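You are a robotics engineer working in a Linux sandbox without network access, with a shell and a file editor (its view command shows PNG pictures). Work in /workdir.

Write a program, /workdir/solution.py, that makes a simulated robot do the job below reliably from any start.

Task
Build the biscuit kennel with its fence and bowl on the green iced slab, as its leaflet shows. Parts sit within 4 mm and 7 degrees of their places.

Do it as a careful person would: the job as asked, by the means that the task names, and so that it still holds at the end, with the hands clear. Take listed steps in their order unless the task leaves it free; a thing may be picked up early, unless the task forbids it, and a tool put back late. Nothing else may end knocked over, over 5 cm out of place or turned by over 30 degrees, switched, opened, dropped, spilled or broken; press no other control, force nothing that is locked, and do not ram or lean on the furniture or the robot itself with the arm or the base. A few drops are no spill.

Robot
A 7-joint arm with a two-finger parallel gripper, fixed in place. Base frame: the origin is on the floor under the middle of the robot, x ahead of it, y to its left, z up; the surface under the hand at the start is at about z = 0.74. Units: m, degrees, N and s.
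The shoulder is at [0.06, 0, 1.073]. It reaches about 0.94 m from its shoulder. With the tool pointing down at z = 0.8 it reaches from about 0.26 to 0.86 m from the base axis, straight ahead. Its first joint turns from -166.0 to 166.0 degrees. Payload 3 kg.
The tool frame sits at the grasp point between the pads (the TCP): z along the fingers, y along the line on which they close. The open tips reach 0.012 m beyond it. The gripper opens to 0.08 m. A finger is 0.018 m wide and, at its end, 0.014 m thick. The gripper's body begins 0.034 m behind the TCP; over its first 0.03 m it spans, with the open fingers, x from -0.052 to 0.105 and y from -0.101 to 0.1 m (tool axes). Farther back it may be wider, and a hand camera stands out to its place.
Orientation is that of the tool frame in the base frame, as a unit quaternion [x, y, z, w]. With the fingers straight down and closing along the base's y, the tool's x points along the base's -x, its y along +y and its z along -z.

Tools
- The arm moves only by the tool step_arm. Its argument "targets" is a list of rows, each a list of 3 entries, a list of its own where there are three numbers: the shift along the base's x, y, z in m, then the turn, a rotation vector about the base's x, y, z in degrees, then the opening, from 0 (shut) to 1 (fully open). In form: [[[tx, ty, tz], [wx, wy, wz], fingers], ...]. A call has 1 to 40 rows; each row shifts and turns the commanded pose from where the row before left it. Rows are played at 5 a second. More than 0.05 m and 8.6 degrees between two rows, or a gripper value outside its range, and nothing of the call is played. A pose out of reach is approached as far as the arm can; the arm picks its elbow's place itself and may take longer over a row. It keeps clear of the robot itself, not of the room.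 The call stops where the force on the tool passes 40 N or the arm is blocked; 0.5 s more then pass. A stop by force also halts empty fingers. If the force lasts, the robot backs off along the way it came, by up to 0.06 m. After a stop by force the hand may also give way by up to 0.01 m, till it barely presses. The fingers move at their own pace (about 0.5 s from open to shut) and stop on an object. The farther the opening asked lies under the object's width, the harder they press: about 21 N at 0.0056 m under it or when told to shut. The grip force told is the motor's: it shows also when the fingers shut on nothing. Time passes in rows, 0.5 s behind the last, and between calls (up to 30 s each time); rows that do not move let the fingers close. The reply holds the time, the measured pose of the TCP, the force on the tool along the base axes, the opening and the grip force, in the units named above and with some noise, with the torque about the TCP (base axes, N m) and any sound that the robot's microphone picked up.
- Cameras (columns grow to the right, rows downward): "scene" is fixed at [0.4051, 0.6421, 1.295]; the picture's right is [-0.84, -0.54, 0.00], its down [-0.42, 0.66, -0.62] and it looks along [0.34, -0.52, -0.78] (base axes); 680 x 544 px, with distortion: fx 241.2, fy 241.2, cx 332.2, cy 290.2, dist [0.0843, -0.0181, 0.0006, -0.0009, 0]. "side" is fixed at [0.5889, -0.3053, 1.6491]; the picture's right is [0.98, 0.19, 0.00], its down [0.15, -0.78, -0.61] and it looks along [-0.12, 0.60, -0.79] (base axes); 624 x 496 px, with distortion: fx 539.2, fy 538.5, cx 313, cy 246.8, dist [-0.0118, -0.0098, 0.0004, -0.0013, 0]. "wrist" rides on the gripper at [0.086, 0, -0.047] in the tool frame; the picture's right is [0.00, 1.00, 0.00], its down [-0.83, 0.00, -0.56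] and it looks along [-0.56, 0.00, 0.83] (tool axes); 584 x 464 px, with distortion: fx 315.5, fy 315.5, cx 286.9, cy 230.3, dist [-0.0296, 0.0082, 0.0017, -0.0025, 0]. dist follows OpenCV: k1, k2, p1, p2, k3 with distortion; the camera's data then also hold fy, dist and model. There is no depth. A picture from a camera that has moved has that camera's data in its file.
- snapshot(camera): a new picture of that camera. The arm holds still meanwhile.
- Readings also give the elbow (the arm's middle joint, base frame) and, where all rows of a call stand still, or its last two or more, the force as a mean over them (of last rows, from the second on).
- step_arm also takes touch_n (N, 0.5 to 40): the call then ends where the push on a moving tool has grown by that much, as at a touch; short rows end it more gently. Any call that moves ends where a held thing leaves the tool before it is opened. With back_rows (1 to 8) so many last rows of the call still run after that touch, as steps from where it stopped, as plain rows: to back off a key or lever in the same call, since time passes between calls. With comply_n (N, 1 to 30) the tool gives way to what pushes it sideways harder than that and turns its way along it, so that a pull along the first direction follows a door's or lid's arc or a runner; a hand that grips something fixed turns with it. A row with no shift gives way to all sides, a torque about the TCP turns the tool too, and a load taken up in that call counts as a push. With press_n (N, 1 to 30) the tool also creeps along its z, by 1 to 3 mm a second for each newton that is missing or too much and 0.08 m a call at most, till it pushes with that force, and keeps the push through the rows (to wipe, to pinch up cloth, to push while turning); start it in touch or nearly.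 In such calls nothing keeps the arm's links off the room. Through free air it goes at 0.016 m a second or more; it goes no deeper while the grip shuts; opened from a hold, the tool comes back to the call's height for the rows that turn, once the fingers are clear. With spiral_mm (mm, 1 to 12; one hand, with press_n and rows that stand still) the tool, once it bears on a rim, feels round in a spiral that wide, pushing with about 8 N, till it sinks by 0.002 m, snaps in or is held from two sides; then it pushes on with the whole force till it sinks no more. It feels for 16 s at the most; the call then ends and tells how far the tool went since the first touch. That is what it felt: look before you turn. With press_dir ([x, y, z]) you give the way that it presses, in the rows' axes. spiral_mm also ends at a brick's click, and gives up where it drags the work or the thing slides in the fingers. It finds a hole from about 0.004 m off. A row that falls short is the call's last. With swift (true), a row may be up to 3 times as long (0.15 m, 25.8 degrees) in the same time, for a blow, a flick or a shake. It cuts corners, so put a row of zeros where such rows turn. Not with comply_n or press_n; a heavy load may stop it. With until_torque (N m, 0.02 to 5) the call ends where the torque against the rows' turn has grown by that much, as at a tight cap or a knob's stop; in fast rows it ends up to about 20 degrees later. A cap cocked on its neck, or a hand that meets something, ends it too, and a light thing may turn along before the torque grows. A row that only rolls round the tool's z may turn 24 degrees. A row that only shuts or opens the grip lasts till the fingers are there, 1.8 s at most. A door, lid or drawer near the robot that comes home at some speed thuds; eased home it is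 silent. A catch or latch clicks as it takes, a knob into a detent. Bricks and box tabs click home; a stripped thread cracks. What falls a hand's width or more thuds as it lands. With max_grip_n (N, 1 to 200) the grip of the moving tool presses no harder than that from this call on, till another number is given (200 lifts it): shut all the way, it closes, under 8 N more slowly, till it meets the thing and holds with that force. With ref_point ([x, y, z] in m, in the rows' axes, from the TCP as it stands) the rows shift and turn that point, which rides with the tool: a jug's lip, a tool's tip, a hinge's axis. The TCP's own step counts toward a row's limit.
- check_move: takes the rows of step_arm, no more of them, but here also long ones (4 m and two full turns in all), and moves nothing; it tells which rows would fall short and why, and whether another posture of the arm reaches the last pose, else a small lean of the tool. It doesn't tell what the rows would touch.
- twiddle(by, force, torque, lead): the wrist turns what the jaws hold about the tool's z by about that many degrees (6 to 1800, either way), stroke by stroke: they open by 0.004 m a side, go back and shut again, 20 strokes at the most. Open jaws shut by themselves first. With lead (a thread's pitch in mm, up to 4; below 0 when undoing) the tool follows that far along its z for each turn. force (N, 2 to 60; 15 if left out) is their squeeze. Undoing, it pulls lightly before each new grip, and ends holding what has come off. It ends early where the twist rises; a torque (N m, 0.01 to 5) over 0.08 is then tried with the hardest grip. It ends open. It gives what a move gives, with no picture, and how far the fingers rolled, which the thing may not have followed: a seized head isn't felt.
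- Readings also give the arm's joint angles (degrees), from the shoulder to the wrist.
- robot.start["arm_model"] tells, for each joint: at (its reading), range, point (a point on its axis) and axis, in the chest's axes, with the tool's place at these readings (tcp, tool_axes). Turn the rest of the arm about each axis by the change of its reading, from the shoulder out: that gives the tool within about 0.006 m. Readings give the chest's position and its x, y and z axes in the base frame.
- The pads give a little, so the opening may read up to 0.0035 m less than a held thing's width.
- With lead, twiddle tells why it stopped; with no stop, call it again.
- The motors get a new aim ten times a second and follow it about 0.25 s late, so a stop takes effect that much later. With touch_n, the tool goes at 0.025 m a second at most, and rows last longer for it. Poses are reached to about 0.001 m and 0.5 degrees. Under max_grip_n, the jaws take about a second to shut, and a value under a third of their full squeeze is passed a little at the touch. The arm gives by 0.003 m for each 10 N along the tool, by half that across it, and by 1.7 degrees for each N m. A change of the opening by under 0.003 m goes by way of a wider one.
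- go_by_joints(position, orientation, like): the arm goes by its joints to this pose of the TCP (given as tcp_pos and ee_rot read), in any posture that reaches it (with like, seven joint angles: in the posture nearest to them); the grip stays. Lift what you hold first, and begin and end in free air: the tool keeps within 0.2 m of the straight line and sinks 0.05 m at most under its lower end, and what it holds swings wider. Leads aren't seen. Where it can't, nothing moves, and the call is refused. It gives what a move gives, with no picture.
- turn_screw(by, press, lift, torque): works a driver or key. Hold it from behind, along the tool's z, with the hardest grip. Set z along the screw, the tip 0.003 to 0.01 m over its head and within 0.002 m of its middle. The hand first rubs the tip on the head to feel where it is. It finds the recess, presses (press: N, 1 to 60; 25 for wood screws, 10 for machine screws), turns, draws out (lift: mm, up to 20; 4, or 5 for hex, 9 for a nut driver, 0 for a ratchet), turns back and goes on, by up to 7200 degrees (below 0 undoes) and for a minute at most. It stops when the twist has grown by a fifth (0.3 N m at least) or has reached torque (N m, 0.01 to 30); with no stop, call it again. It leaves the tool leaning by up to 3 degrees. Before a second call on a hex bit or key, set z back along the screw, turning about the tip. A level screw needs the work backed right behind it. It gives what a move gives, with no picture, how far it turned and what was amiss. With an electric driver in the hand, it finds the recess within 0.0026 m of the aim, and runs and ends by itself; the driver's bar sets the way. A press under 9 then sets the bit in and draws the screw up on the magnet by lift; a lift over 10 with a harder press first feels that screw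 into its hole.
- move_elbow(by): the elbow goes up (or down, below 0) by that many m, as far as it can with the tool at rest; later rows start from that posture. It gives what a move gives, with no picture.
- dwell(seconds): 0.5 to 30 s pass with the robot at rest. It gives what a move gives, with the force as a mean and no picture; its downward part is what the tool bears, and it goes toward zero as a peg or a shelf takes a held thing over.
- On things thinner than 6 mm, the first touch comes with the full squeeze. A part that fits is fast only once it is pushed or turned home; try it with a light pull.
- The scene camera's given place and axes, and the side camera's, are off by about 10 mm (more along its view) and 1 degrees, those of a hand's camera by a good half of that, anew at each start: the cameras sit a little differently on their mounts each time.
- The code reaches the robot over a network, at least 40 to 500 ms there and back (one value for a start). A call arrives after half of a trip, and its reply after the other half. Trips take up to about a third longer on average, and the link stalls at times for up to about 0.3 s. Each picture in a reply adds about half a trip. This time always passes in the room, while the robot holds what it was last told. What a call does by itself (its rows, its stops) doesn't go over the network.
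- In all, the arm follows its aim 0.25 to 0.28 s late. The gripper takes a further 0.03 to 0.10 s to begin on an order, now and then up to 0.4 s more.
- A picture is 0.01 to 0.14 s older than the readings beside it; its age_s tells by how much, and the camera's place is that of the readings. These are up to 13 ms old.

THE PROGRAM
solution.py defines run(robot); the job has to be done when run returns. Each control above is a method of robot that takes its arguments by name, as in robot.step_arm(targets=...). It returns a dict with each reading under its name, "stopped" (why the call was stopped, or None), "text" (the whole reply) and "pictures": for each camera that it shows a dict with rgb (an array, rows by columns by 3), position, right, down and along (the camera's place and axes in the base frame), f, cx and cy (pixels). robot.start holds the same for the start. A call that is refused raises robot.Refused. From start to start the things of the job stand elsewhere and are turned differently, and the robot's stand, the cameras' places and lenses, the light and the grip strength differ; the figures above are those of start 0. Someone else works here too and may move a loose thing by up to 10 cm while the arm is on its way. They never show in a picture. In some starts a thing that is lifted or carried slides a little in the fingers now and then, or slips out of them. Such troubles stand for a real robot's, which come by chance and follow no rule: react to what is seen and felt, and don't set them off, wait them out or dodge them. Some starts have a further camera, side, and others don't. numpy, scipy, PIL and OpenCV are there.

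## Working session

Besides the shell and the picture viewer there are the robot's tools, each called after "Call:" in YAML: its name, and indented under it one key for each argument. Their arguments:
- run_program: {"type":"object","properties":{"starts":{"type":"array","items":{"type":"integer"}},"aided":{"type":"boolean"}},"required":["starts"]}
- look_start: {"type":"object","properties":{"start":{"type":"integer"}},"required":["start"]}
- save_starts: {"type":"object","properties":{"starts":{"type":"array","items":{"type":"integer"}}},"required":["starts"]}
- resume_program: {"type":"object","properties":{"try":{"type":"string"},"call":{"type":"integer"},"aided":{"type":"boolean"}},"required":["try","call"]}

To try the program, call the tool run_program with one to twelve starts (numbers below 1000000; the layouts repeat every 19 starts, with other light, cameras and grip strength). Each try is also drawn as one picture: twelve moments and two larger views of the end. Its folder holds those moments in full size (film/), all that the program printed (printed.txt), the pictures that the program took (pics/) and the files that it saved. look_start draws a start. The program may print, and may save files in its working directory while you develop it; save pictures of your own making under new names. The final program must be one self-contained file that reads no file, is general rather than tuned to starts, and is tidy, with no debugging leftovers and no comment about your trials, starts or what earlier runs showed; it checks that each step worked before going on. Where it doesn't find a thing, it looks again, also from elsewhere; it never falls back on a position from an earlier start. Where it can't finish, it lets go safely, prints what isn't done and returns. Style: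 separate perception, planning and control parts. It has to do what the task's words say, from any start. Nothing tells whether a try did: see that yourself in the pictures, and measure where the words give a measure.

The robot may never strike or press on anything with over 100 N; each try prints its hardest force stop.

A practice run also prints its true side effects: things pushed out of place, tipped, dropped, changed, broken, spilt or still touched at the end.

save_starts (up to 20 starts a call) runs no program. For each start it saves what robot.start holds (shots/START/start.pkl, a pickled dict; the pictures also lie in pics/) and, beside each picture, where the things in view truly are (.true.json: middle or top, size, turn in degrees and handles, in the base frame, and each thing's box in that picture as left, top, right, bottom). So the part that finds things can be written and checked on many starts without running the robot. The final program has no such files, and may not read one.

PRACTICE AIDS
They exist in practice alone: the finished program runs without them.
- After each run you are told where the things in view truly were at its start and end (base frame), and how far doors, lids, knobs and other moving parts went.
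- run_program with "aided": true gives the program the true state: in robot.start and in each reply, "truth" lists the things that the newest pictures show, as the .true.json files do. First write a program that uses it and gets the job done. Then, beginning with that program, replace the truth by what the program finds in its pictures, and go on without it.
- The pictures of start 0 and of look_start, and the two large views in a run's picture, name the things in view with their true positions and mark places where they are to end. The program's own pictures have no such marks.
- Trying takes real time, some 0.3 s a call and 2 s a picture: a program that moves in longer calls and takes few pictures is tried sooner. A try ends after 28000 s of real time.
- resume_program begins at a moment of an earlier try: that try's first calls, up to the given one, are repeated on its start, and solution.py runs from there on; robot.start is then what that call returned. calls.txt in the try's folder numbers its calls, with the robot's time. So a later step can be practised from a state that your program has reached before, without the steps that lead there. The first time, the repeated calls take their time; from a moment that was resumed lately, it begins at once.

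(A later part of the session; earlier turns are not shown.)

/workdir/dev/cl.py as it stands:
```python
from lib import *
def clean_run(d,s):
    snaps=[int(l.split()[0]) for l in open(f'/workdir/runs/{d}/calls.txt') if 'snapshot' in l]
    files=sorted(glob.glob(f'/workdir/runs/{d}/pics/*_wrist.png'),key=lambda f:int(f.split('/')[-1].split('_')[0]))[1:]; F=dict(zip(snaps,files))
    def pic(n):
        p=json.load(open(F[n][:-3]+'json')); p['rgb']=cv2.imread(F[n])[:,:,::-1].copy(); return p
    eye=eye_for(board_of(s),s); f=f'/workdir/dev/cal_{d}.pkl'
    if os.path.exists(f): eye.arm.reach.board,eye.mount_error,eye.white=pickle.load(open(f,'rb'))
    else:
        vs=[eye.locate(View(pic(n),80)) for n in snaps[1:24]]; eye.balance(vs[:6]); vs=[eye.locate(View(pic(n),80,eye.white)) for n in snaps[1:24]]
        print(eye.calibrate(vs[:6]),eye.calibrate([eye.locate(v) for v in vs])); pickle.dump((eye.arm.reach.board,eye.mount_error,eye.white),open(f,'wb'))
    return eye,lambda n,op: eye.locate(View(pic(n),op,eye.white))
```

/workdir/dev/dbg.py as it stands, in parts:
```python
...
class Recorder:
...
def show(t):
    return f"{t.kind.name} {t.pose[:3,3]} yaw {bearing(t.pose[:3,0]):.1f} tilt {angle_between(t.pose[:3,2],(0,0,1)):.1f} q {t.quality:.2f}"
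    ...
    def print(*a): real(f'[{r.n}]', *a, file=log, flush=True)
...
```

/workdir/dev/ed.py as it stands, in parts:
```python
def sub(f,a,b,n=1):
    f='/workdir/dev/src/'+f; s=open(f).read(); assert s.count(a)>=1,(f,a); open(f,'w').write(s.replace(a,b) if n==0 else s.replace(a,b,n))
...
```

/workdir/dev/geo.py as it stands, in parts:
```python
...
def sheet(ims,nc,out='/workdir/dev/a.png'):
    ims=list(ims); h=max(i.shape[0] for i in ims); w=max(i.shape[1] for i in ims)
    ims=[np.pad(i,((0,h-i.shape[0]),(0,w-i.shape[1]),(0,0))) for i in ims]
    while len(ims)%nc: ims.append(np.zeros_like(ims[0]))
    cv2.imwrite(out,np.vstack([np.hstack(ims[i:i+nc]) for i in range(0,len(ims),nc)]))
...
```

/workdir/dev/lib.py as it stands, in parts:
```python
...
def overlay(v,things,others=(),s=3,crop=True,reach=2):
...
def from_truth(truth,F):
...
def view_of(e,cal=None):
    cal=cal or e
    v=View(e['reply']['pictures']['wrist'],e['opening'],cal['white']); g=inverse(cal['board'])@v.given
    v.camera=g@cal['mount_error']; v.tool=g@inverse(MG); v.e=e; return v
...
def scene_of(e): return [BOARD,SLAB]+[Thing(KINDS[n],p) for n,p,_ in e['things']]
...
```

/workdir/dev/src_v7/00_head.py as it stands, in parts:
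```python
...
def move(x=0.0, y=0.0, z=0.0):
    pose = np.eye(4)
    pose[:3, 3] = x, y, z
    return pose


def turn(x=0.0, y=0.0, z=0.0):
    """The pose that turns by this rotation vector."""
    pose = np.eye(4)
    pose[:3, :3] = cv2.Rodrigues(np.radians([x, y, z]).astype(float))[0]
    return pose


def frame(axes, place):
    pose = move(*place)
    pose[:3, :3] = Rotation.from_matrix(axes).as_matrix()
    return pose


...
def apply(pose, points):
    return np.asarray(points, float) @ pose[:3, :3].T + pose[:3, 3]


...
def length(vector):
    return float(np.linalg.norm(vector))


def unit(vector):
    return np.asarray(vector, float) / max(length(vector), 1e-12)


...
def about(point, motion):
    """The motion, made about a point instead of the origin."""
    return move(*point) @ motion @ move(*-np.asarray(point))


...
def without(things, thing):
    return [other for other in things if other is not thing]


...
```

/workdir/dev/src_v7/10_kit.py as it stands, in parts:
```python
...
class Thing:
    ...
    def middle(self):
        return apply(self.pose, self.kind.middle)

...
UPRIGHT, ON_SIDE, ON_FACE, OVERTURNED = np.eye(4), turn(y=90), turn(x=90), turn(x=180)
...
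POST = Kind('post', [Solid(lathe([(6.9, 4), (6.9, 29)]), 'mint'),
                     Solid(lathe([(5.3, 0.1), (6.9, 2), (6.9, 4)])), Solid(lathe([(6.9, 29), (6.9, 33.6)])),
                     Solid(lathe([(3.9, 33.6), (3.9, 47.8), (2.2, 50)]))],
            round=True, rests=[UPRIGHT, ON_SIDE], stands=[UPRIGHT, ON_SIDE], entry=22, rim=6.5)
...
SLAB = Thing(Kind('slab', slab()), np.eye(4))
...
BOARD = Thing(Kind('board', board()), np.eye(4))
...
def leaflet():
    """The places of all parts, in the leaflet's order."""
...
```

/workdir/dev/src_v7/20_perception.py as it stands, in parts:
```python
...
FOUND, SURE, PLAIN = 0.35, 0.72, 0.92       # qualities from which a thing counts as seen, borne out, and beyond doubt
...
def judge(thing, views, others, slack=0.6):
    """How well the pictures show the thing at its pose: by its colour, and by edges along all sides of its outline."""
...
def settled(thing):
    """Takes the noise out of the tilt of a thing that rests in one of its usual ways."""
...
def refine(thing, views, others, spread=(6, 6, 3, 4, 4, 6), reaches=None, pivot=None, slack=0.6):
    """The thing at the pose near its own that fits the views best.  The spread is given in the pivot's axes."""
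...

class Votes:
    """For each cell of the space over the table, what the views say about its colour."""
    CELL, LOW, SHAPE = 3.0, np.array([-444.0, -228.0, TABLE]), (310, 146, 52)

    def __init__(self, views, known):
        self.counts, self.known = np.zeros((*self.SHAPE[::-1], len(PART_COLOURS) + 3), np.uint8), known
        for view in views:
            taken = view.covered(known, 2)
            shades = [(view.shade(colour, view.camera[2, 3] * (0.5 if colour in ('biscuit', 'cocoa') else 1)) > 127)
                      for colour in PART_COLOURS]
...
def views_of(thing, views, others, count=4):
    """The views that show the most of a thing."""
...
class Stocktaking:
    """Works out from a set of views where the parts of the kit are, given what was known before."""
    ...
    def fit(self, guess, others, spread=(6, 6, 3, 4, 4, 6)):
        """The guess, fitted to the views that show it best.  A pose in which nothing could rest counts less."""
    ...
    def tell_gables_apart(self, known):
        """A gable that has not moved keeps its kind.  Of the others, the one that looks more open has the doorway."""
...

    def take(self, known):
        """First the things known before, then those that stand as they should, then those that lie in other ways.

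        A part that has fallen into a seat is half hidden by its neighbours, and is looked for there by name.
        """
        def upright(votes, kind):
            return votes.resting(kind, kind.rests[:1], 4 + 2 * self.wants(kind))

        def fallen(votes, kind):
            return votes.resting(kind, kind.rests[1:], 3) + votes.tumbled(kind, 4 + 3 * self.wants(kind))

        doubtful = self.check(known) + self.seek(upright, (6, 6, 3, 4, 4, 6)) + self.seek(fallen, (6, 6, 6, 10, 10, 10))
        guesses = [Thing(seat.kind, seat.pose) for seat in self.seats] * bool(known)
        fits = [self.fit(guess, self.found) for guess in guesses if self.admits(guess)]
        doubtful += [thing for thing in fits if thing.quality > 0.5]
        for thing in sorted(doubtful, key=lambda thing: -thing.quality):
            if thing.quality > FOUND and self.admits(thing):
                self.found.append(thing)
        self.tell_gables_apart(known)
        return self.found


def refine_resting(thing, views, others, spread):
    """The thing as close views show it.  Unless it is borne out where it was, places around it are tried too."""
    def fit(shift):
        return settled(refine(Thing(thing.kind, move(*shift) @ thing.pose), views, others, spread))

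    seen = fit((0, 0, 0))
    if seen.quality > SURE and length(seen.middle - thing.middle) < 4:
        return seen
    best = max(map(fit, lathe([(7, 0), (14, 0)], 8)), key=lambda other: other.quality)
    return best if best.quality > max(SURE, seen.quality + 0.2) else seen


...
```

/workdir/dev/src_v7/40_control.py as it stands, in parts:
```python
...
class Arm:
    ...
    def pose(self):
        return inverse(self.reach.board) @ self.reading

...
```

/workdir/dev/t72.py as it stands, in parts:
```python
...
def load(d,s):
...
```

View /workdir/dev/a.png

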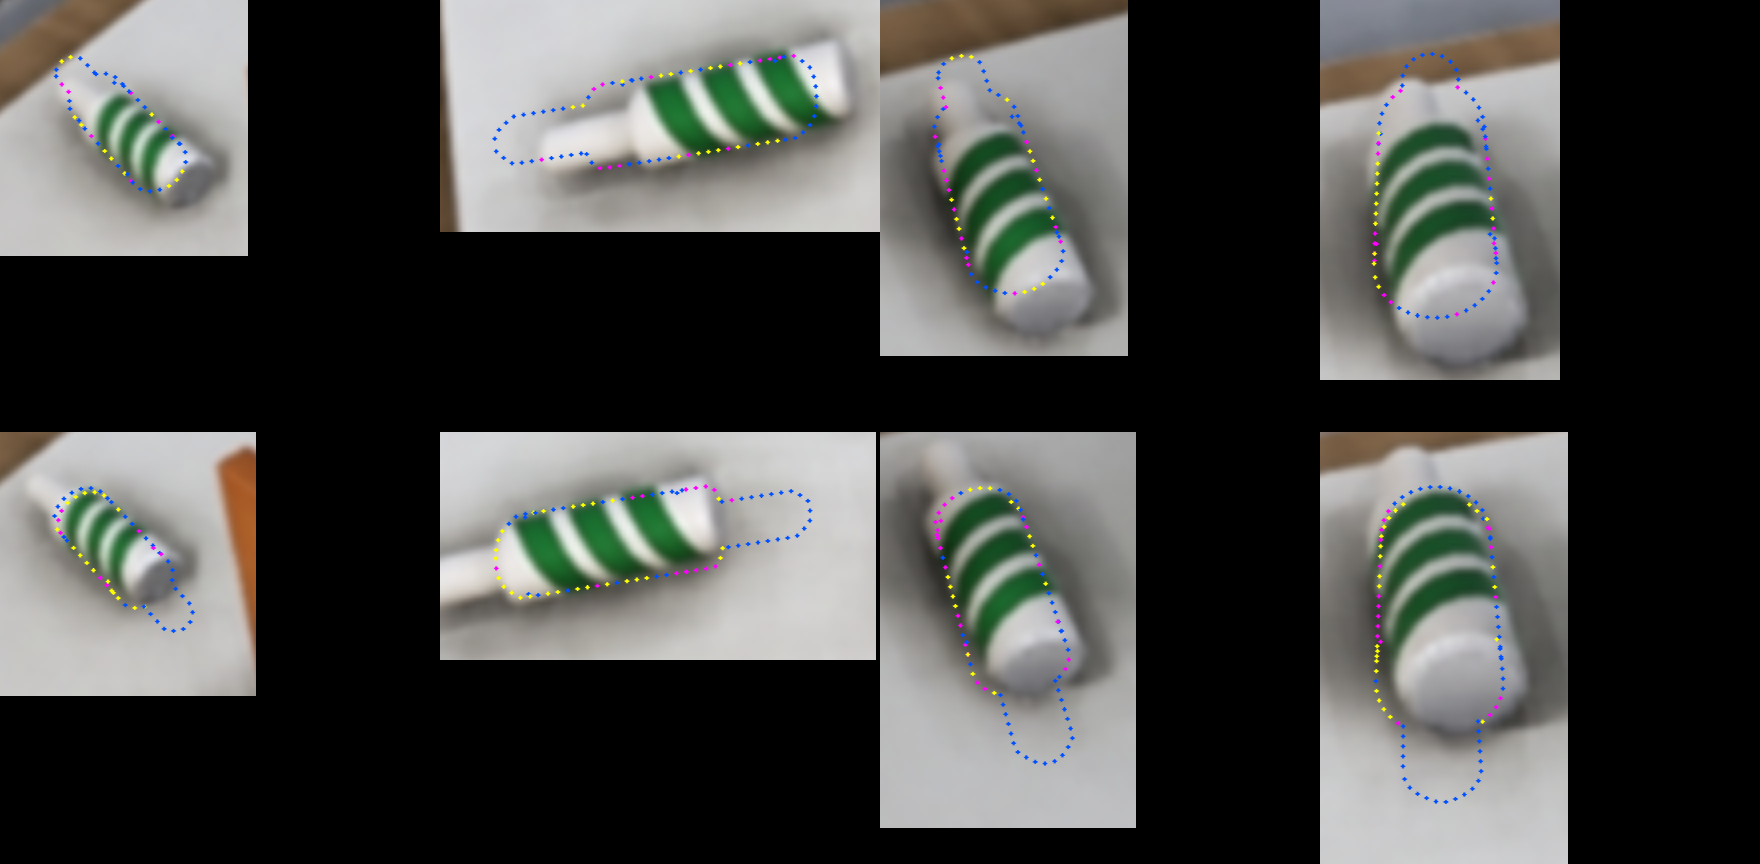

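```bash
cd /workdir/dev; cat > t83.py <<'E'
from cl import *
eye,V=clean_run('025_start243',243)
O=[BOARD,SLAB]
far=[V(n,30) for n in (143,145)]; near=[V(334,46),V(336,46)]
a=unit((-.93,.37,0))
def lying(mid,a):
    c=unit(np.cross((0,0,1),a)); return frame(np.c_[np.cross(c,a),c,a],np.array(mid)-16.5*a)
mid=(-352.5,-63.5,6.9)
ims=[]
for name,vs in (('far',far),('near',near)):
    for s in (1,-1):
        t0=time.time()
        fits=[settled(refine(Thing(POST,lying(mid,s*a)@move(z=z)),vs,O,(2,2,1,2,2,4),(3,2,1.5))) for z in range(-8,9,2)]
        print(name,s,[round(f.quality,2) for f in fits],time.time()-t0)
        t=max(fits,key=lambda f:f.quality); print('   ',show(t))
        ims+=[overlay(v,[t],O,s=3) for v in vs]
sheet(ims,4)
E
python t83.py; ls cases hard | head -100; grep -l "post" t*.py | head -30; ls ../runs/*/rec.pkl | wc -l
```

```text
far 1 [0.27, 0.42, 0.52, 0.79, 0.74, 0.49, 0.35, 0.36, 0.2] 0.3592796325683594
    post          at [-334.4  -69.1    6.8] yaw -18.9 z [-0.95  0.32 -0.  ] q 0.79
far -1 [0.24, 0.26, 0.33, 0.44, 0.55, 0.63, 0.26, 0.22, 0.16] 0.2378551959991455
    post          at [-366.6  -57.7    7.1] yaw -20.4 z [ 0.94 -0.35  0.  ] q 0.63
near 1 [0.19, 0.45, 0.48, 0.55, 0.51, 0.57, 0.43, 0.35, 0.2] 0.3037419319152832
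    post          at [-338.2  -68.7    6.7] yaw -19.9 z [-0.94  0.34 -0.  ] q 0.57
near -1 [0.43, 0.31, 0.3, 0.42, 0.51, 0.39, 0.24, 0.2, 0.12] 0.3386685848236084
    post          at [-368.1  -57.8    6.9] yaw -20.0 z [ 0.94 -0.34  0.  ] q 0.51
cases:
013_start63_0215.pkl
013_start63_0436.pkl
015_start80_0227.pkl
015_start80_0350.pkl
015_start81_0129.pkl
015_start81_0248.pkl
015_start81_0294.pkl
015_start81_0337.pkl
015_start81_0432.pkl
015_start81_0473.pkl
015_start82_0127.pkl
015_start82_0173.pkl
015_start82_0391.pkl
015_start82_0420.pkl
015_start82_0521.pkl
015_start82_0538.pkl
015_start82_0735.pkl
015_start82_0881.pkl
015_start82_1023.pkl
015_start83_0110.pkl
015_start83_0208.pkl
015_start83_0345.pkl
015_start83_0443.pkl
015_start83_0521.pkl
015_start83_0572.pkl
015_start83_0595.pkl
015_start84_0092.pkl
015_start84_0286.pkl
015_start84_0445.pkl
015_start85_0064.pkl
015_start85_0187.pkl
015_start85_0371.pkl
015_start85_0530.pkl
015_start85_0665.pkl
015_start85_0793.pkl
015_start86_0109.pkl
015_start86_0277.pkl
015_start87_0085.pkl
015_start87_0110.pkl

hard:
1_10.pkl
1_12.pkl
1_14.pkl
1_15.pkl
1_17.pkl
1_25.pkl
1_33.pkl
1_37.pkl
1_38.pkl
1_4.pkl
1_40.pkl
1_41.pkl
1_43.pkl
1_47.pkl
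1_52.pkl
1_55.pkl
1_58.pkl
1_67.pkl
1_7.pkl
1_75.pkl
1_8.pkl
1_84.pkl
1_87.pkl
1_90.pkl
2_14.pkl
2_17.pkl
2_24.pkl
2_4.pkl
2_49.pkl
2_59.pkl
2_6.pkl
2_62.pkl
2_66.pkl
2_78.pkl
2_85.pkl
2_86.pkl
2_87.pkl
2_91.pkl
2_93.pkl
2_94.pkl
2_98.pkl
stick122.pkl
t47.py
t49.py
t5.py
t6.py
40
```

View /workdir/dev/a.png

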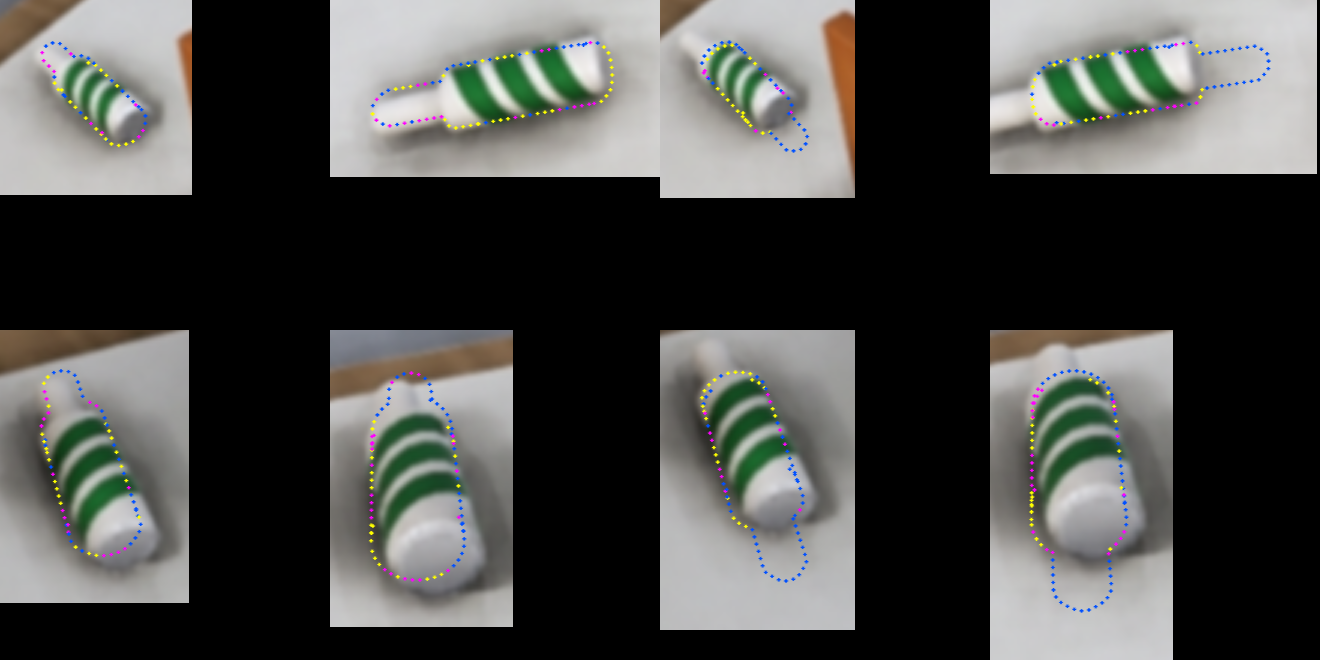

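```bash
cd /workdir/dev; sed -n 60,140p lib.py; cat t47.py; cat t45.py; cat collect.py; ls -d ../runs/*/rec.pkl | cut -d/ -f3 | tr '\n' ' '; cat dbg.py; cat build.sh
```

```text
def start_of(s): return pickle.load(open(f'/workdir/shots/{s}/start.pkl','rb'))
KINDS={k.name:k for k in NAMES.values()}
def records(run):
    out=[]
    with open(f'/workdir/runs/{run}/rec.pkl','rb') as f:
        while True:
            try: out.append(pickle.load(f))
            except EOFError: return out
def shots_of(rec): return [e for e in rec if e['call']=='snapshot' and 'wrist' in e['reply']['pictures']]
def view_of(e,cal=None):
    cal=cal or e
    v=View(e['reply']['pictures']['wrist'],e['opening'],cal['white']); g=inverse(cal['board'])@v.given
    v.camera=g@cal['mount_error']; v.tool=g@inverse(MG); v.e=e; return v
class Stub: pass
def eye_for(board,s=0):
    arm=Stub(); arm.reach=Reach(start_of(s%19)); arm.reach.board=board; arm.opening=80
    eye=Eye(None,arm); eye.mounts=[MG]; return eye
S8=[21,23,26,27,28,29,30,31,33,35,36,37]
import os
def cal_views(s,run='008'):
    sh=[]
    for e in stream(f'{run}_start{s}'):
        if e['call']=='snapshot': sh.append(e)
        if len(sh)==(17 if run=='008' else 24): break
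    vs=[view_of(e,sh[-1]) for e in sh]; f=f'/workdir/dev/cal_{run}_{s}.pkl'
    eye=eye_for(sh[-1]['board'],s); eye.mount_error=sh[-1]['mount_error']
    if os.path.exists(f): eye.arm.reach.board,eye.mount_error=pickle.load(open(f,'rb'))
    for v in vs: eye.locate(v)
    if not os.path.exists(f):
        eye.calibrate(vs); pickle.dump((eye.arm.reach.board,eye.mount_error),open(f,'wb'))
    th={}
    for e in sh:
        for t in e['reply']['truth']: th[(t['name'],tuple(t['centre']))]=t
    return vs,from_truth(th.values(),eye.arm.reach.board)
def compare(found,truth):
    out=''; used=set()
    for t in truth:
        c=[f for f in found if f.kind is t.kind and length(f.middle-t.middle)<15]
        if not c: out+=f' MISS {t.kind.name}{t.middle.round()}'
        else:
            f=c[0]; used.add(f); d=length(f.middle-t.middle); a=abs(angle_between(f.pose[:3,2],t.pose[:3,2])); a=min(a,180-a)
            if d>2 or a>5 or f.quality<.6: out+=f' [{t.kind.name} d{d:.1f} a{a:.0f} q{f.quality:.2f}]'
    for f in found:
        if f not in used: out+=f' FALSE {f.kind.name}{f.middle.round()} q{f.quality:.2f}'
    return out
def stream(run):
    with open(f'/workdir/runs/{run}/rec.pkl','rb') as f:
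        while True:
            try: yield pickle.load(f)
            except EOFError: return
def scene_of(e): return [BOARD,SLAB]+[Thing(KINDS[n],p) for n,p,_ in e['things']]
def truth_near(e,t):
    c=[x for x in from_truth(e['reply'].get('truth',[]),e['board']) if x.kind is t.kind]
    return min(c,key=lambda x:length(x.middle-t.middle)) if c else None
from lib import *
prev=None
for e in stream('015_start87'):
    r=e['reply']
    if e['call']=='start': reach=Reach(r)
    if e.get('n')==196:
        reach.board=e['board']; T=frame(Rotation.from_quat(prev['ee_rot']).as_matrix(),np.array(prev['tcp_pos'])*1000); print(reach.shoulder)
        for a,b,_ in e['args']['targets']:
            T=frame(turn(*b)[:3,:3]@T[:3,:3],T[:3,3]+np.array(a)*1000); P=inverse(e['board'])@T
            print(P[:3,3].round(),P[:3,2].round(2),'h %.0f'%split_turn(P)[0],np.round(reach.posture(P)),round(reach.strain(P),1))
        break
    if 'tcp_pos' in r: prev=r
from lib import *
import lib
lib.DEBUG=int(os.environ.get('D',0))
seats=leaflet()
for f in sys.argv[1:]:
    c=pickle.load(open(f,'rb')); vs=[view_of(e,c[0]) for e in c]; known=scene_of(c[0])[2:]; t0=time.time()
    tr={}
    for e in c:
        for t in from_truth(e['reply']['truth'],c[0]['board']): tr[t.kind.name,tuple(t.middle.round(0))]=t
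    found=Stocktaking(vs,seats).take(list(known))
    changed=[t for t in tr.values() if not any(k.kind is t.kind and length(k.middle-t.middle)<4 for k in known)]
    out=''
    for t in changed:
        m=[x for x in found if x.kind is t.kind and length(x.middle-t.middle)<12]
        out+=f' {t.kind.name}{t.middle.round().astype(int)}t{t.tilt}: '+(f'd{length(m[0].middle-t.middle):.1f} t{angle_between(m[0].pose[:3,2],(0,0,1)):.0f} q{m[0].quality:.2f}' if m else 'MISS')
    for x in found:
        if x not in known and not any(x.kind is t.kind and length(x.middle-t.middle)<12 for t in tr.values()): out+=f' FALSE {x.kind.name}{x.middle.round().astype(int)} q{x.quality:.2f}'
    print(os.path.basename(f)[:-4],len(found),f'{time.time()-t0:.0f}s',out,flush=True)
    if lib.DEBUG: sheet([cv2.resize(overlay(v,[x for x in found if x not in known],[BOARD,SLAB]+found,2,crop=False),None,fx=.5,fy=.5,interpolation=cv2.INTER_AREA) for v in vs[:4]],2)
def run(robot):
    r = Recorder(robot); b = r.b = Builder(r); t0 = time.process_time()
    cal = b.eye.calibrate
    def c2(v):
        q = cal(v); print('cal', round(q, 2), b.reach.board[:3, 3], round(bearing(b.reach.board[:3, 0]), 2), difference(np.eye(4), b.eye.mount_error), (b.eye.white*100).round()); return q
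    b.eye.calibrate = c2
    v = b.calibrate(); [b.look_at(*a) for a in TABLE_LOOKS]
    print('missing', [k.name for k in b.missing()], 'q', [round(t.quality, 2) for t in b.loose], 'clock', r.clock, 'cpu', round(time.process_time() - t0))
008_start21 008_start23 008_start26 008_start27 008_start28 008_start29 008_start30 008_start31 008_start33 008_start35 008_start36 008_start37 022_start205 022_start207 022_start208 022_start210 023_start212 023_start213 023_start214 023_start215 023_start216 023_start217 023_start218 023_start219 023_start220 023_start221 023_start222 023_start223 024_start224 024_start225 024_start226 024_start227 024_start228 024_start229 024_start230 024_start231 024_start232 024_start233 024_start234 024_start235 

# ---------------------------------------------------------------------------------------------------- dev only
import pickle, sys, time, traceback
np.set_printoptions(suppress=True, precision=1, linewidth=200)
LIMIT, DROPS = 4200, {}
class Recorder:
    def __init__(s, robot):
        s.r, s.start, s.Refused, s.n, s.b = robot, robot.start, robot.Refused, 0, None
        s.f = open('rec.pkl', 'wb'); s.clock = 0; s.stops = ''; s.fate = {}
        s.rng = np.random.default_rng(int(robot.start['pictures']['wrist']['rgb'].sum()))
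        pickle.dump(dict(call='start', reply=robot.start), s.f)
    def inject(s, k, tag):
        sc = s.b.scout
        if not (sc.held and 'carry' in tag and 'travel' in tag and 'free_hand' not in tag): return None
        seat = s.b.empty_seats()[0]
        if seat.name in s.fate: return None
        s.fate[seat.name] = s.rng.random() < DROPS.get(seat.kind.name, 0)
        if not s.fate[seat.name]: return None
        rows = k['targets']; i = int(s.rng.integers(len(rows) // 2, max(len(rows) - 3, len(rows) // 2 + 1))); op = (s.b.hold.width + 10) / 80
        r = s.r.step_arm(targets=(rows[:i] + [[a, b, op] for a, b, _ in rows[i:i + 3]])[:40])
        r = s.r.step_arm(targets=[[[0, 0, 0], [0, 0, 0], 0]] * 2)
        r['stopped'] = f'INJECTED drop at row {i}/{len(rows)}'
        return r
    def __getattr__(s, name):
        def call(**k):
            if s.clock > LIMIT: raise SystemError('dev time limit')
            tag = [f.name for f in traceback.extract_stack()[:-1]]; tag = tag[len(tag) - tag[::-1].index('run'):] if 'run' in tag else tag
            r = (name == 'step_arm' and s.inject(k, tag)) or getattr(s.r, name)(**k); s.n += 1
            e = dict(call=name, args=k, reply=r, tag=tag, n=s.n)
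            if s.b:
                sc = s.b.scout
                e.update(board=s.b.reach.board, mount_error=sc.eye.mount_error, white=sc.eye.white, opening=s.b.arm.opening, told=s.b.arm.told,
                         things=[(t.kind.name, t.pose, any(q.takes(t) for q in s.b.seats)) for t in sc.things], held=sc.held and (sc.held.kind.name, sc.held.pose))
            pickle.dump(e, s.f); s.f.flush()
            if 'clock' in r:
                s.clock = r['clock']
                st = [l for l in r['text'].split('\n') if l.startswith('stops so far')]
                if st and st[0] != s.stops: s.stops = st[0]; print(f'  !! call {s.n} t={s.clock:.0f} {tag} {st[0]} | {r["stopped"]}')
            return r
        return call
def show(t):
    return f"{t.kind.name} {t.pose[:3,3]} yaw {bearing(t.pose[:3,0]):.1f} tilt {angle_between(t.pose[:3,2],(0,0,1)):.1f} q {t.quality:.2f}"
real_run, RealBuilder = run, Builder
def run(robot):
    global DEBUG, print, Builder
    r = Recorder(robot); t0 = time.process_time(); DEBUG = True; log = open('log.txt', 'w'); real = print
    def print(*a): real(f'[{r.n}]', *a, file=log, flush=True)
    def Builder(robot): r.b = RealBuilder(robot); return r.b
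    try: real_run(r)
    except Exception: traceback.print_exc(file=log)
    print('END', [s.name for s in r.b.empty_seats()][:1], 'clock', r.clock, 'calls', r.n, 'cpu', round(time.process_time() - t0)); print = real
#!/bin/bash
cd /workdir; cat dev/src/[0-9]*.py "$@" > solution.py; python -c "import ast;ast.parse(open('/workdir/solution.py').read())"; wc -l solution.py
```

```bash
cd /workdir/dev; mkdir -p lying; cat > t84.py <<'E'
from lib import *
seats=leaflet()
for f in sys.argv[1:]:
    c=pickle.load(open(f,'rb')); 
    tr={}
    for e in c:
        for t in from_truth(e['reply']['truth'],c[0]['board']):
            if t.kind is POST and t.tilt>40: tr[tuple(t.middle.round(0))]=t
    if not tr: continue
    vs=[view_of(e,c[0]) for e in c]; known=scene_of(c[0])[2:]
    known=[k for k in known if not (k.kind is POST and abs(k.pose[2,2])<.7)]
    found=Stocktaking(vs,seats).take(list(known))
    for i,t in enumerate(tr.values()):
        m=[x for x in found if x.kind is POST and length(x.middle-t.middle)<25]
        print(os.path.basename(f),t.middle.round(),t.tilt,[(show(x),round(length(x.middle-t.middle),1)) for x in m],flush=True)
        if m:
            O=[BOARD,SLAB]+without(found,m[0]); V=views_of(m[0],vs,O)
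            pickle.dump(dict(pose=m[0].pose,mid=t.middle,es=[v.e for v in V],cal={k:c[0][k] for k in ('white','board','mount_error')},others=[(o.kind.name,o.pose) for o in O[2:]]),open(f'lying/{os.path.basename(f)[:-4]}_{i}.pkl','wb'))
E
ls cases/*.pkl | xargs -P2 -n20 timeout 550 python t84.py; grep -H "post.*tilt [5-9][0-9]\.\|post.*tilt 1[0-3][0-9]\." ../runs/0*/log.txt | cut -c1-200 | head -40
```

```text
013_start63_0436.pkl [ 83. 186.  -2.] 90 [('post          at [109.  184.6  -1.6] yaw 179.5 z [-1.    0.01  0.  ] q 1.20', 1.3)]
015_start81_0473.pkl [88. 29. 25.] 90 [('post          at [73.5  8.1 25.3] yaw 54.8 z [0.58 0.82 0.  ] q 1.27', 0.8)]
../runs/013_start70/log.txt:[89]    review 0 ['post [-219.2   10.2    0.2] yaw -0.2 tilt 0.0 q 0.46', 'ridge stick [276.  -25.3  13.6] yaw 180.0 tilt 90.0 q 0.68']
../runs/016_start90/log.txt:[901]      examine post [-287.3   16.2    6. ] yaw 37.7 tilt 80.5 q 0.13 [2.1 1.2]
../runs/016_start90/log.txt:[912] post 4: post PARK post [-340.    14.9    6.9] yaw 180.0 tilt 90.0 q 1.00 cost 45.7 from [-276.    35.5    7.1] w 50 h 156 lean 0 post [120.  38. -47.] h 180 lean 0 po
../runs/016_start90/log.txt:[914]      examine post [-285.8   12.7    7.2] yaw -114.1 tilt 90.0 q 1.13 [0.5 0.3]
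../runs/016_start90/log.txt:[916]      examine post [-285.6   12.5    7.7] yaw 66.0 tilt 90.0 q 1.33 [0.9 0.5]
../runs/016_start90/log.txt:[933]      examine post [-342.2   14.4    7.5] yaw -89.9 tilt 90.0 q 1.51 [2.4 0.1]
../runs/016_start90/log.txt:[935]      examine post [-342.4   14.4    7.3] yaw -89.9 tilt 90.0 q 1.44 [2.5 0.1]
../runs/016_start90/log.txt:[935] post 4: post PARK post [-340.    55.     6.9] yaw 180.0 tilt 90.0 q 1.00 cost 45.6 from [-342.4   39.5    7.3] w 50 h -180 lean 0 post [ 92.  42. -66.] h 180 lean 0 p
../runs/016_start90/log.txt:[937]      examine post [-342.3   14.3    7.5] yaw -90.0 tilt 90.0 q 1.35 [0.2 0. ]
../runs/016_start90/log.txt:[939]      examine post [-342.6   14.5    6.7] yaw -89.9 tilt 90.0 q 1.48 [0.7 0. ]
../runs/016_start90/log.txt:[956]      examine post [-343.    56.7    7.6] yaw -90.3 tilt 90.0 q 1.52 [3.4 0.3]
../runs/016_start90/log.txt:[958]      examine post [-343.7   56.8    7.2] yaw -90.3 tilt 90.0 q 1.45 [4.  0.3]
../runs/016_start90/log.txt:[958] post 4: post PARK post [-340.    14.9    6.9] yaw 180.0 tilt 90.0 q 1.00 cost 45.8 from [-343.5   81.8    7.2] w 50 h 180 lean 0 post [ 53.  49. -67.] h 180 lean 0 po
../runs/016_start90/log.txt:[960]      examine post [-343.7   57.     7.2] yaw 89.9 tilt 90.0 q 1.42 [0.3 0.2]
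../runs/016_start90/log.txt:[962]      examine post [-343.7   56.9    7.2] yaw -90.1 tilt 90.0 q 1.35 [0.2 0.2]
../runs/016_start90/log.txt:[981]      examine post [-341.1   14.8    7.3] yaw -89.8 tilt 90.0 q 1.53 [1.3 0.2]
../runs/016_start90/log.txt:[983]      examine post [-341.4   15.     7.1] yaw -89.7 tilt 90.0 q 1.51 [1.5 0.3]
../runs/016_start90/log.txt:[983] post 4: post PARK post [-340.   -25.1    6.9] yaw 180.0 tilt 90.0 q 1.00 cost 45.7 from [-341.5   40.     7.1] w 50 h -180 lean 0 post [ 92.  42. -67.] h 180 lean 0 p
../runs/016_start90/log.txt:[985]      examine post [-340.9   15.     7.2] yaw -89.4 tilt 90.0 q 1.47 [0.3 0.2]
../runs/016_start90/log.txt:[987]      examine post [-340.8   14.9    7.3] yaw -89.3 tilt 90.0 q 1.49 [0.5 0.3]
../runs/016_start90/log.txt:[1000]      examine post [-339.6  -25.3    6.7] yaw -90.1 tilt 90.0 q 0.29 [0.5 0.1]
../runs/016_start90/log.txt:[1002]      examine post [-340.9  -25.4    7. ] yaw -89.8 tilt 90.0 q 0.34 [1.  0.2]
../runs/016_start90/log.txt:[1012] post 4: post PARK post [-340.   -65.     6.9] yaw 180.0 tilt 90.0 q 1.00 cost 46.0 from [-346.7   -0.2    7.1] w 50 h 180 lean 0 post [126.  37. -64.] h 180 lean 0 p
../runs/016_start90/log.txt:[1017]      examine post [-347.2  -25.4    7.2] yaw -90.4 tilt 90.0 q 1.55 [0.4 0.1]
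../runs/016_start90/log.txt:[1019]      examine post [-347.1  -25.4    7.1] yaw -90.2 tilt 90.0 q 1.54 [0.4 0.1]
../runs/016_start90/log.txt:[1036]      examine post [-340.5  -64.5    7.1] yaw 90.1 tilt 90.0 q 1.53 [0.8 0.1]
../runs/016_start90/log.txt:[1038]      examine post [-340.7  -64.4    7.1] yaw 90.0 tilt 90.0 q 1.56 [1. 0.]
../runs/016_start90/log.txt:[1038] post 4: post PARK post [-212.5 -161.7    6.9] yaw 150.0 tilt 90.0 q 1.00 cost 15.4 from [-340.7  -39.3    7.1] w 50 h -180 lean 0 post [163.  32. -64.] h 150 lean 0 
../runs/016_start90/log.txt:[1040]      examine post [-340.7  -64.2    6.9] yaw 90.8 tilt 90.0 q 1.44 [0.5 0.8]
../runs/016_start90/log.txt:[1042]      examine post [-340.6  -64.4    6.9] yaw -89.2 tilt 90.0 q 1.58 [0.3 0.7]
../runs/016_start90/log.txt:[1058]      examine post [-212.  -162.1    6.9] yaw -120.1 tilt 90.0 q 1.47 [0.8 0.1]
../runs/016_start90/log.txt:[1060]      examine post [-212.3 -162.     6.7] yaw -120.2 tilt 90.0 q 1.41 [0.5 0.2]
../runs/016_start90/log.txt:[1062]      examine post [-212.6 -161.8    6.9] yaw -120.8 tilt 90.0 q 1.17 [0.3 0.6]
../runs/016_start90/log.txt:[1064]      examine post [-212.5 -161.9    6.8] yaw -120.8 tilt 90.0 q 1.38 [0.1 0.6]
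../runs/016_start90/log.txt:[1098]      examine post [  80.1 -130.9    7.4] yaw -99.0 tilt 90.0 q 1.41 [0.3 0.2]
../runs/016_start90/log.txt:[1100]      examine post [  79.7 -130.8    6.6] yaw 80.6 tilt 90.0 q 1.48 [0.6 0.1]
../runs/016_start93/log.txt:[476] post 4: post PARK post [-205.1  -60.     6.9] yaw 90.0 tilt 90.0 q 1.00 cost 46.0 from [-228.5   38.1    7.7] w 50 h 1 lean 0 post [45. 51. 98.] h 90 lean 0 post [150
../runs/016_start93/log.txt:[479]      examine post [-229.4   63.2    7.6] yaw 91.0 tilt 90.0 q 0.83 [0.4 0.3]
../runs/016_start93/log.txt:[481]      examine post [-229.3   63.6    7.3] yaw 91.1 tilt 90.0 q 1.09 [0.7 0.2]
../runs/016_start93/log.txt:[496]      examine post [-204.3  -59.     7.2] yaw -179.8 tilt 90.0 q 1.37 [1.4 0.2]
```

```bash
cd /workdir/dev; cat > t85.py <<'E'
from cl import *
eye,V=clean_run('025_start243',243)
O=[BOARD,SLAB]
far=[V(n,30) for n in (143,145)]; near=[V(334,46),V(336,46)]
def lying(mid,yaw):
    a=apply(turn(z=yaw),(1,0,0)); c=unit(np.cross((0,0,1),a)); return frame(np.c_[np.cross(c,a),c,a],np.array(mid)-16.5*a)
ims=[]
for name,vs in (('far',far),('near',near)):
    for s in (180,0):
        R=[(judge(Thing(POST,lying((x,y,7),s+w)),vs,O),x,y,w) for x in np.arange(-353,-348.9,1) for y in np.arange(-65,-60.9,.7) for w in np.arange(-20,-9,2)]
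        R.sort(reverse=True); print(name,s,np.round(R[:3],2).tolist())
        q,x,y,w=R[0]; t=Thing(POST,lying((x,y,7),s+w))
        for reaches in (None,(3,2,1.5),(2,1.5),(1.5,1)):
            print('    ',reaches,show(refine(t,vs,O,(4,4,2,3,3,4),reaches)))
        ims+=[overlay(v,[t],O,s=3) for v in vs]
sheet(ims,4)
E
python t85.py
```

```text
far 180 [[1.09, -350.0, -63.6, -14.0], [1.06, -350.0, -62.9, -14.0], [1.02, -350.0, -64.3, -16.0]]
     None post          at [-333.8  -67.     6.4] yaw 166.8 z [-0.97  0.24  0.  ] q 1.07
     (3, 2, 1.5) post          at [-333.5  -66.9    6.2] yaw 168.3 z [-0.97  0.23  0.01] q 1.12
     (2, 1.5) post          at [-333.7  -67.     6.5] yaw 165.4 z [-0.97  0.24  0.  ] q 1.08
     (1.5, 1) post          at [-333.8  -67.     6.4] yaw 167.0 z [-0.97  0.24  0.  ] q 1.09
far 0 [[0.8, -351.0, -62.9, -12.0], [0.77, -352.0, -62.9, -12.0], [0.77, -351.0, -62.9, -16.0]]
     None post          at [-367.4  -59.1    7.3] yaw 170.7 z [ 0.97 -0.23 -0.01] q 0.83
     (3, 2, 1.5) post          at [-367.4  -59.1    7.3] yaw 169.4 z [ 0.97 -0.23 -0.01] q 0.87
     (2, 1.5) post          at [-367.4  -59.2    7.4] yaw 167.6 z [ 0.97 -0.23 -0.01] q 0.81
     (1.5, 1) post          at [-367.4  -59.2    7.4] yaw 167.1 z [ 0.97 -0.23 -0.01] q 0.84
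near 180 [[1.02, -351.0, -62.9, -14.0], [1.01, -351.0, -62.9, -12.0], [0.92, -350.0, -62.9, -14.0]]
     None post          at [-334.3  -67.2    7. ] yaw 150.7 z [-0.97  0.23  0.  ] q 1.05
     (3, 2, 1.5) post          at [-334.3  -67.2    7. ] yaw 151.8 z [-0.97  0.23  0.  ] q 1.01
     (2, 1.5) post          at [-334.3  -67.2    7. ] yaw 156.0 z [-0.97  0.23  0.  ] q 1.02
     (1.5, 1) post          at [-334.2  -67.3    7.1] yaw -39.3 z [-0.97  0.23 -0.  ] q 1.00
near 0 [[0.76, -352.0, -62.9, -14.0], [0.76, -353.0, -62.9, -12.0], [0.73, -353.0, -62.2, -14.0]]
     None post          at [-368.3  -59.1    7.3] yaw 166.3 z [ 0.97 -0.23 -0.01] q 0.72
     (3, 2, 1.5) post          at [-368.2  -59.2    7.4] yaw 162.5 z [ 0.97 -0.23 -0.01] q 0.78
     (2, 1.5) post          at [-368.3  -59.1    7.4] yaw 161.7 z [ 0.97 -0.23 -0.01] q 0.78
     (1.5, 1) post          at [-368.2  -59.3    7.5] yaw 160.3 z [ 0.97 -0.23 -0.01] q 0.74
```

View /workdir/dev/a.png

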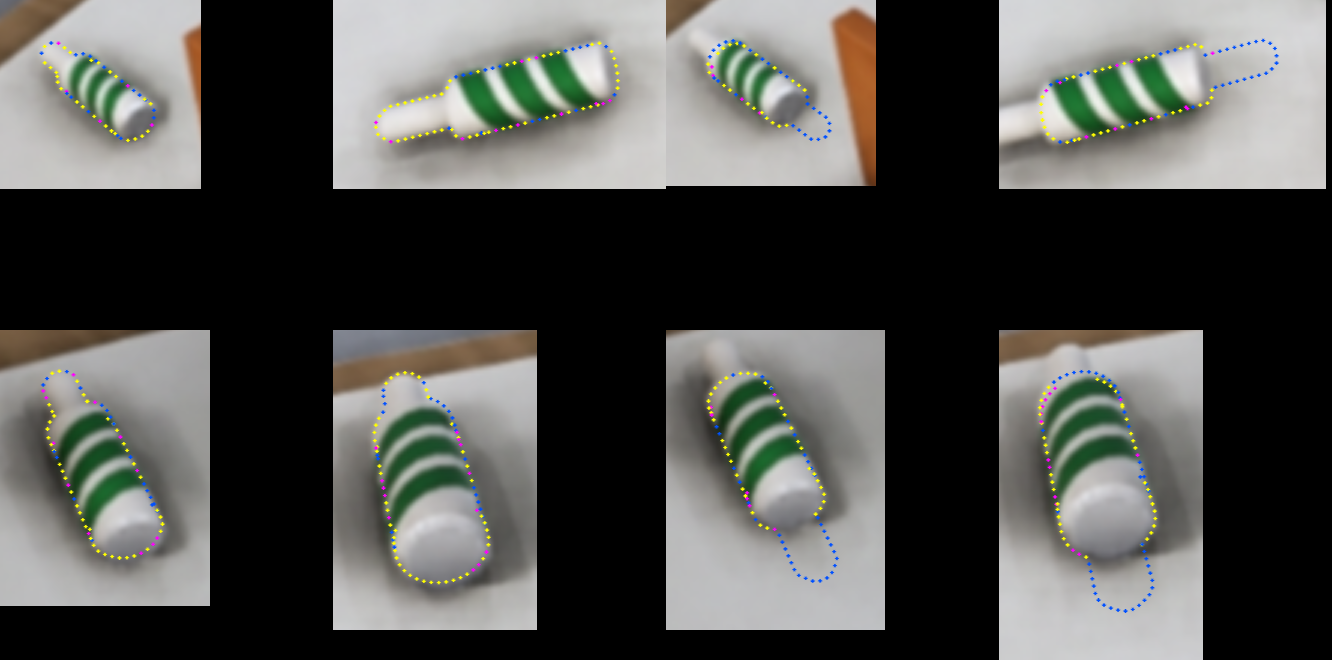

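```bash
cd /workdir/dev; cat ed.py; python - <<'E'
from ed import *
sub(P,'''class Votes:
''','''def right_way_round(thing, views, others):
    """A lying post's white peg hardly shows on the white board, so fits with the peg at either end are compared."""
    if thing.kind is not POST or abs(thing.pose[2, 2]) > 0.7 or not views:
        return thing
    body = POST.solids[0].middle
    poses = [about(apply(thing.pose, body), turn(z=heading)) @ thing.pose @ about(body, way) @ move(z=slide)
             for way, heading, slide in itertools.product((UPRIGHT, OVERTURNED), (0, 8, -8), (0, 4, -4))]
    fits = [settled(refine(Thing(POST, pose), views, others)) for pose in poses]
    best = max(fits, key=lambda fit: fit.quality)
    return best if best.quality > max(SURE, judge(thing, views, others) + 0.1) else thing


class Votes:
''')
sub(P,'''        self.tell_gables_apart(known)
        return self.found
''','''        self.tell_gables_apart(known)
        self.tell_post_ends_apart()
        return self.found
''')
sub(P,'''    def take(self, known):
''','''    def tell_post_ends_apart(self):
        for post in (thing for thing in self.found if thing.kind is POST):
            others = [BOARD, SLAB] + without(self.found, post)
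            post.pose = right_way_round(post, views_of(post, self.views, others), others).pose

    def take(self, known):
''')
sub(P,'''    seen = fit((0, 0, 0))
''','''    seen = right_way_round(fit((0, 0, 0)), views, others)
''')
E
for r in $(grep -l "examine post.*tilt [5-9][0-9]\.\|examine post.*tilt 1[0-3][0-9]\." ../runs/0*/log.txt | cut -d/ -f3); do echo $r $(ls ../runs/$r/pics 2>/dev/null| wc -l) $(grep -c "examine post.*tilt [5-9][0-9]\." ../runs/$r/log.txt) $(grep -c INJECT ../runs/$r/log.txt); done; df -h /workdir | tail -1
```

```text
def sub(f,a,b,n=1):
    f='/workdir/dev/src/'+f; s=open(f).read(); assert s.count(a)>=1,(f,a); open(f,'w').write(s.replace(a,b) if n==0 else s.replace(a,b,n))
def between(f,a,b,new):
    f='/workdir/dev/src/'+f; s=open(f).read(); i=s.index(a); j=s.index(b,i) if b else len(s); open(f,'w').write(s[:i]+new+s[j:])
H,K,P,L,C,J='00_head.py','10_kit.py','20_perception.py','30_planning.py','40_control.py','50_job.py'
016_start90 0 29 4
016_start93 0 10 5
016_start94 0 4 1
020_start113 0 8 2
020_start114 0 6 5
020_start117 0 5 3
020_start118 0 6 3
/dev/vda        252G  8.2G   73G  11% /
```

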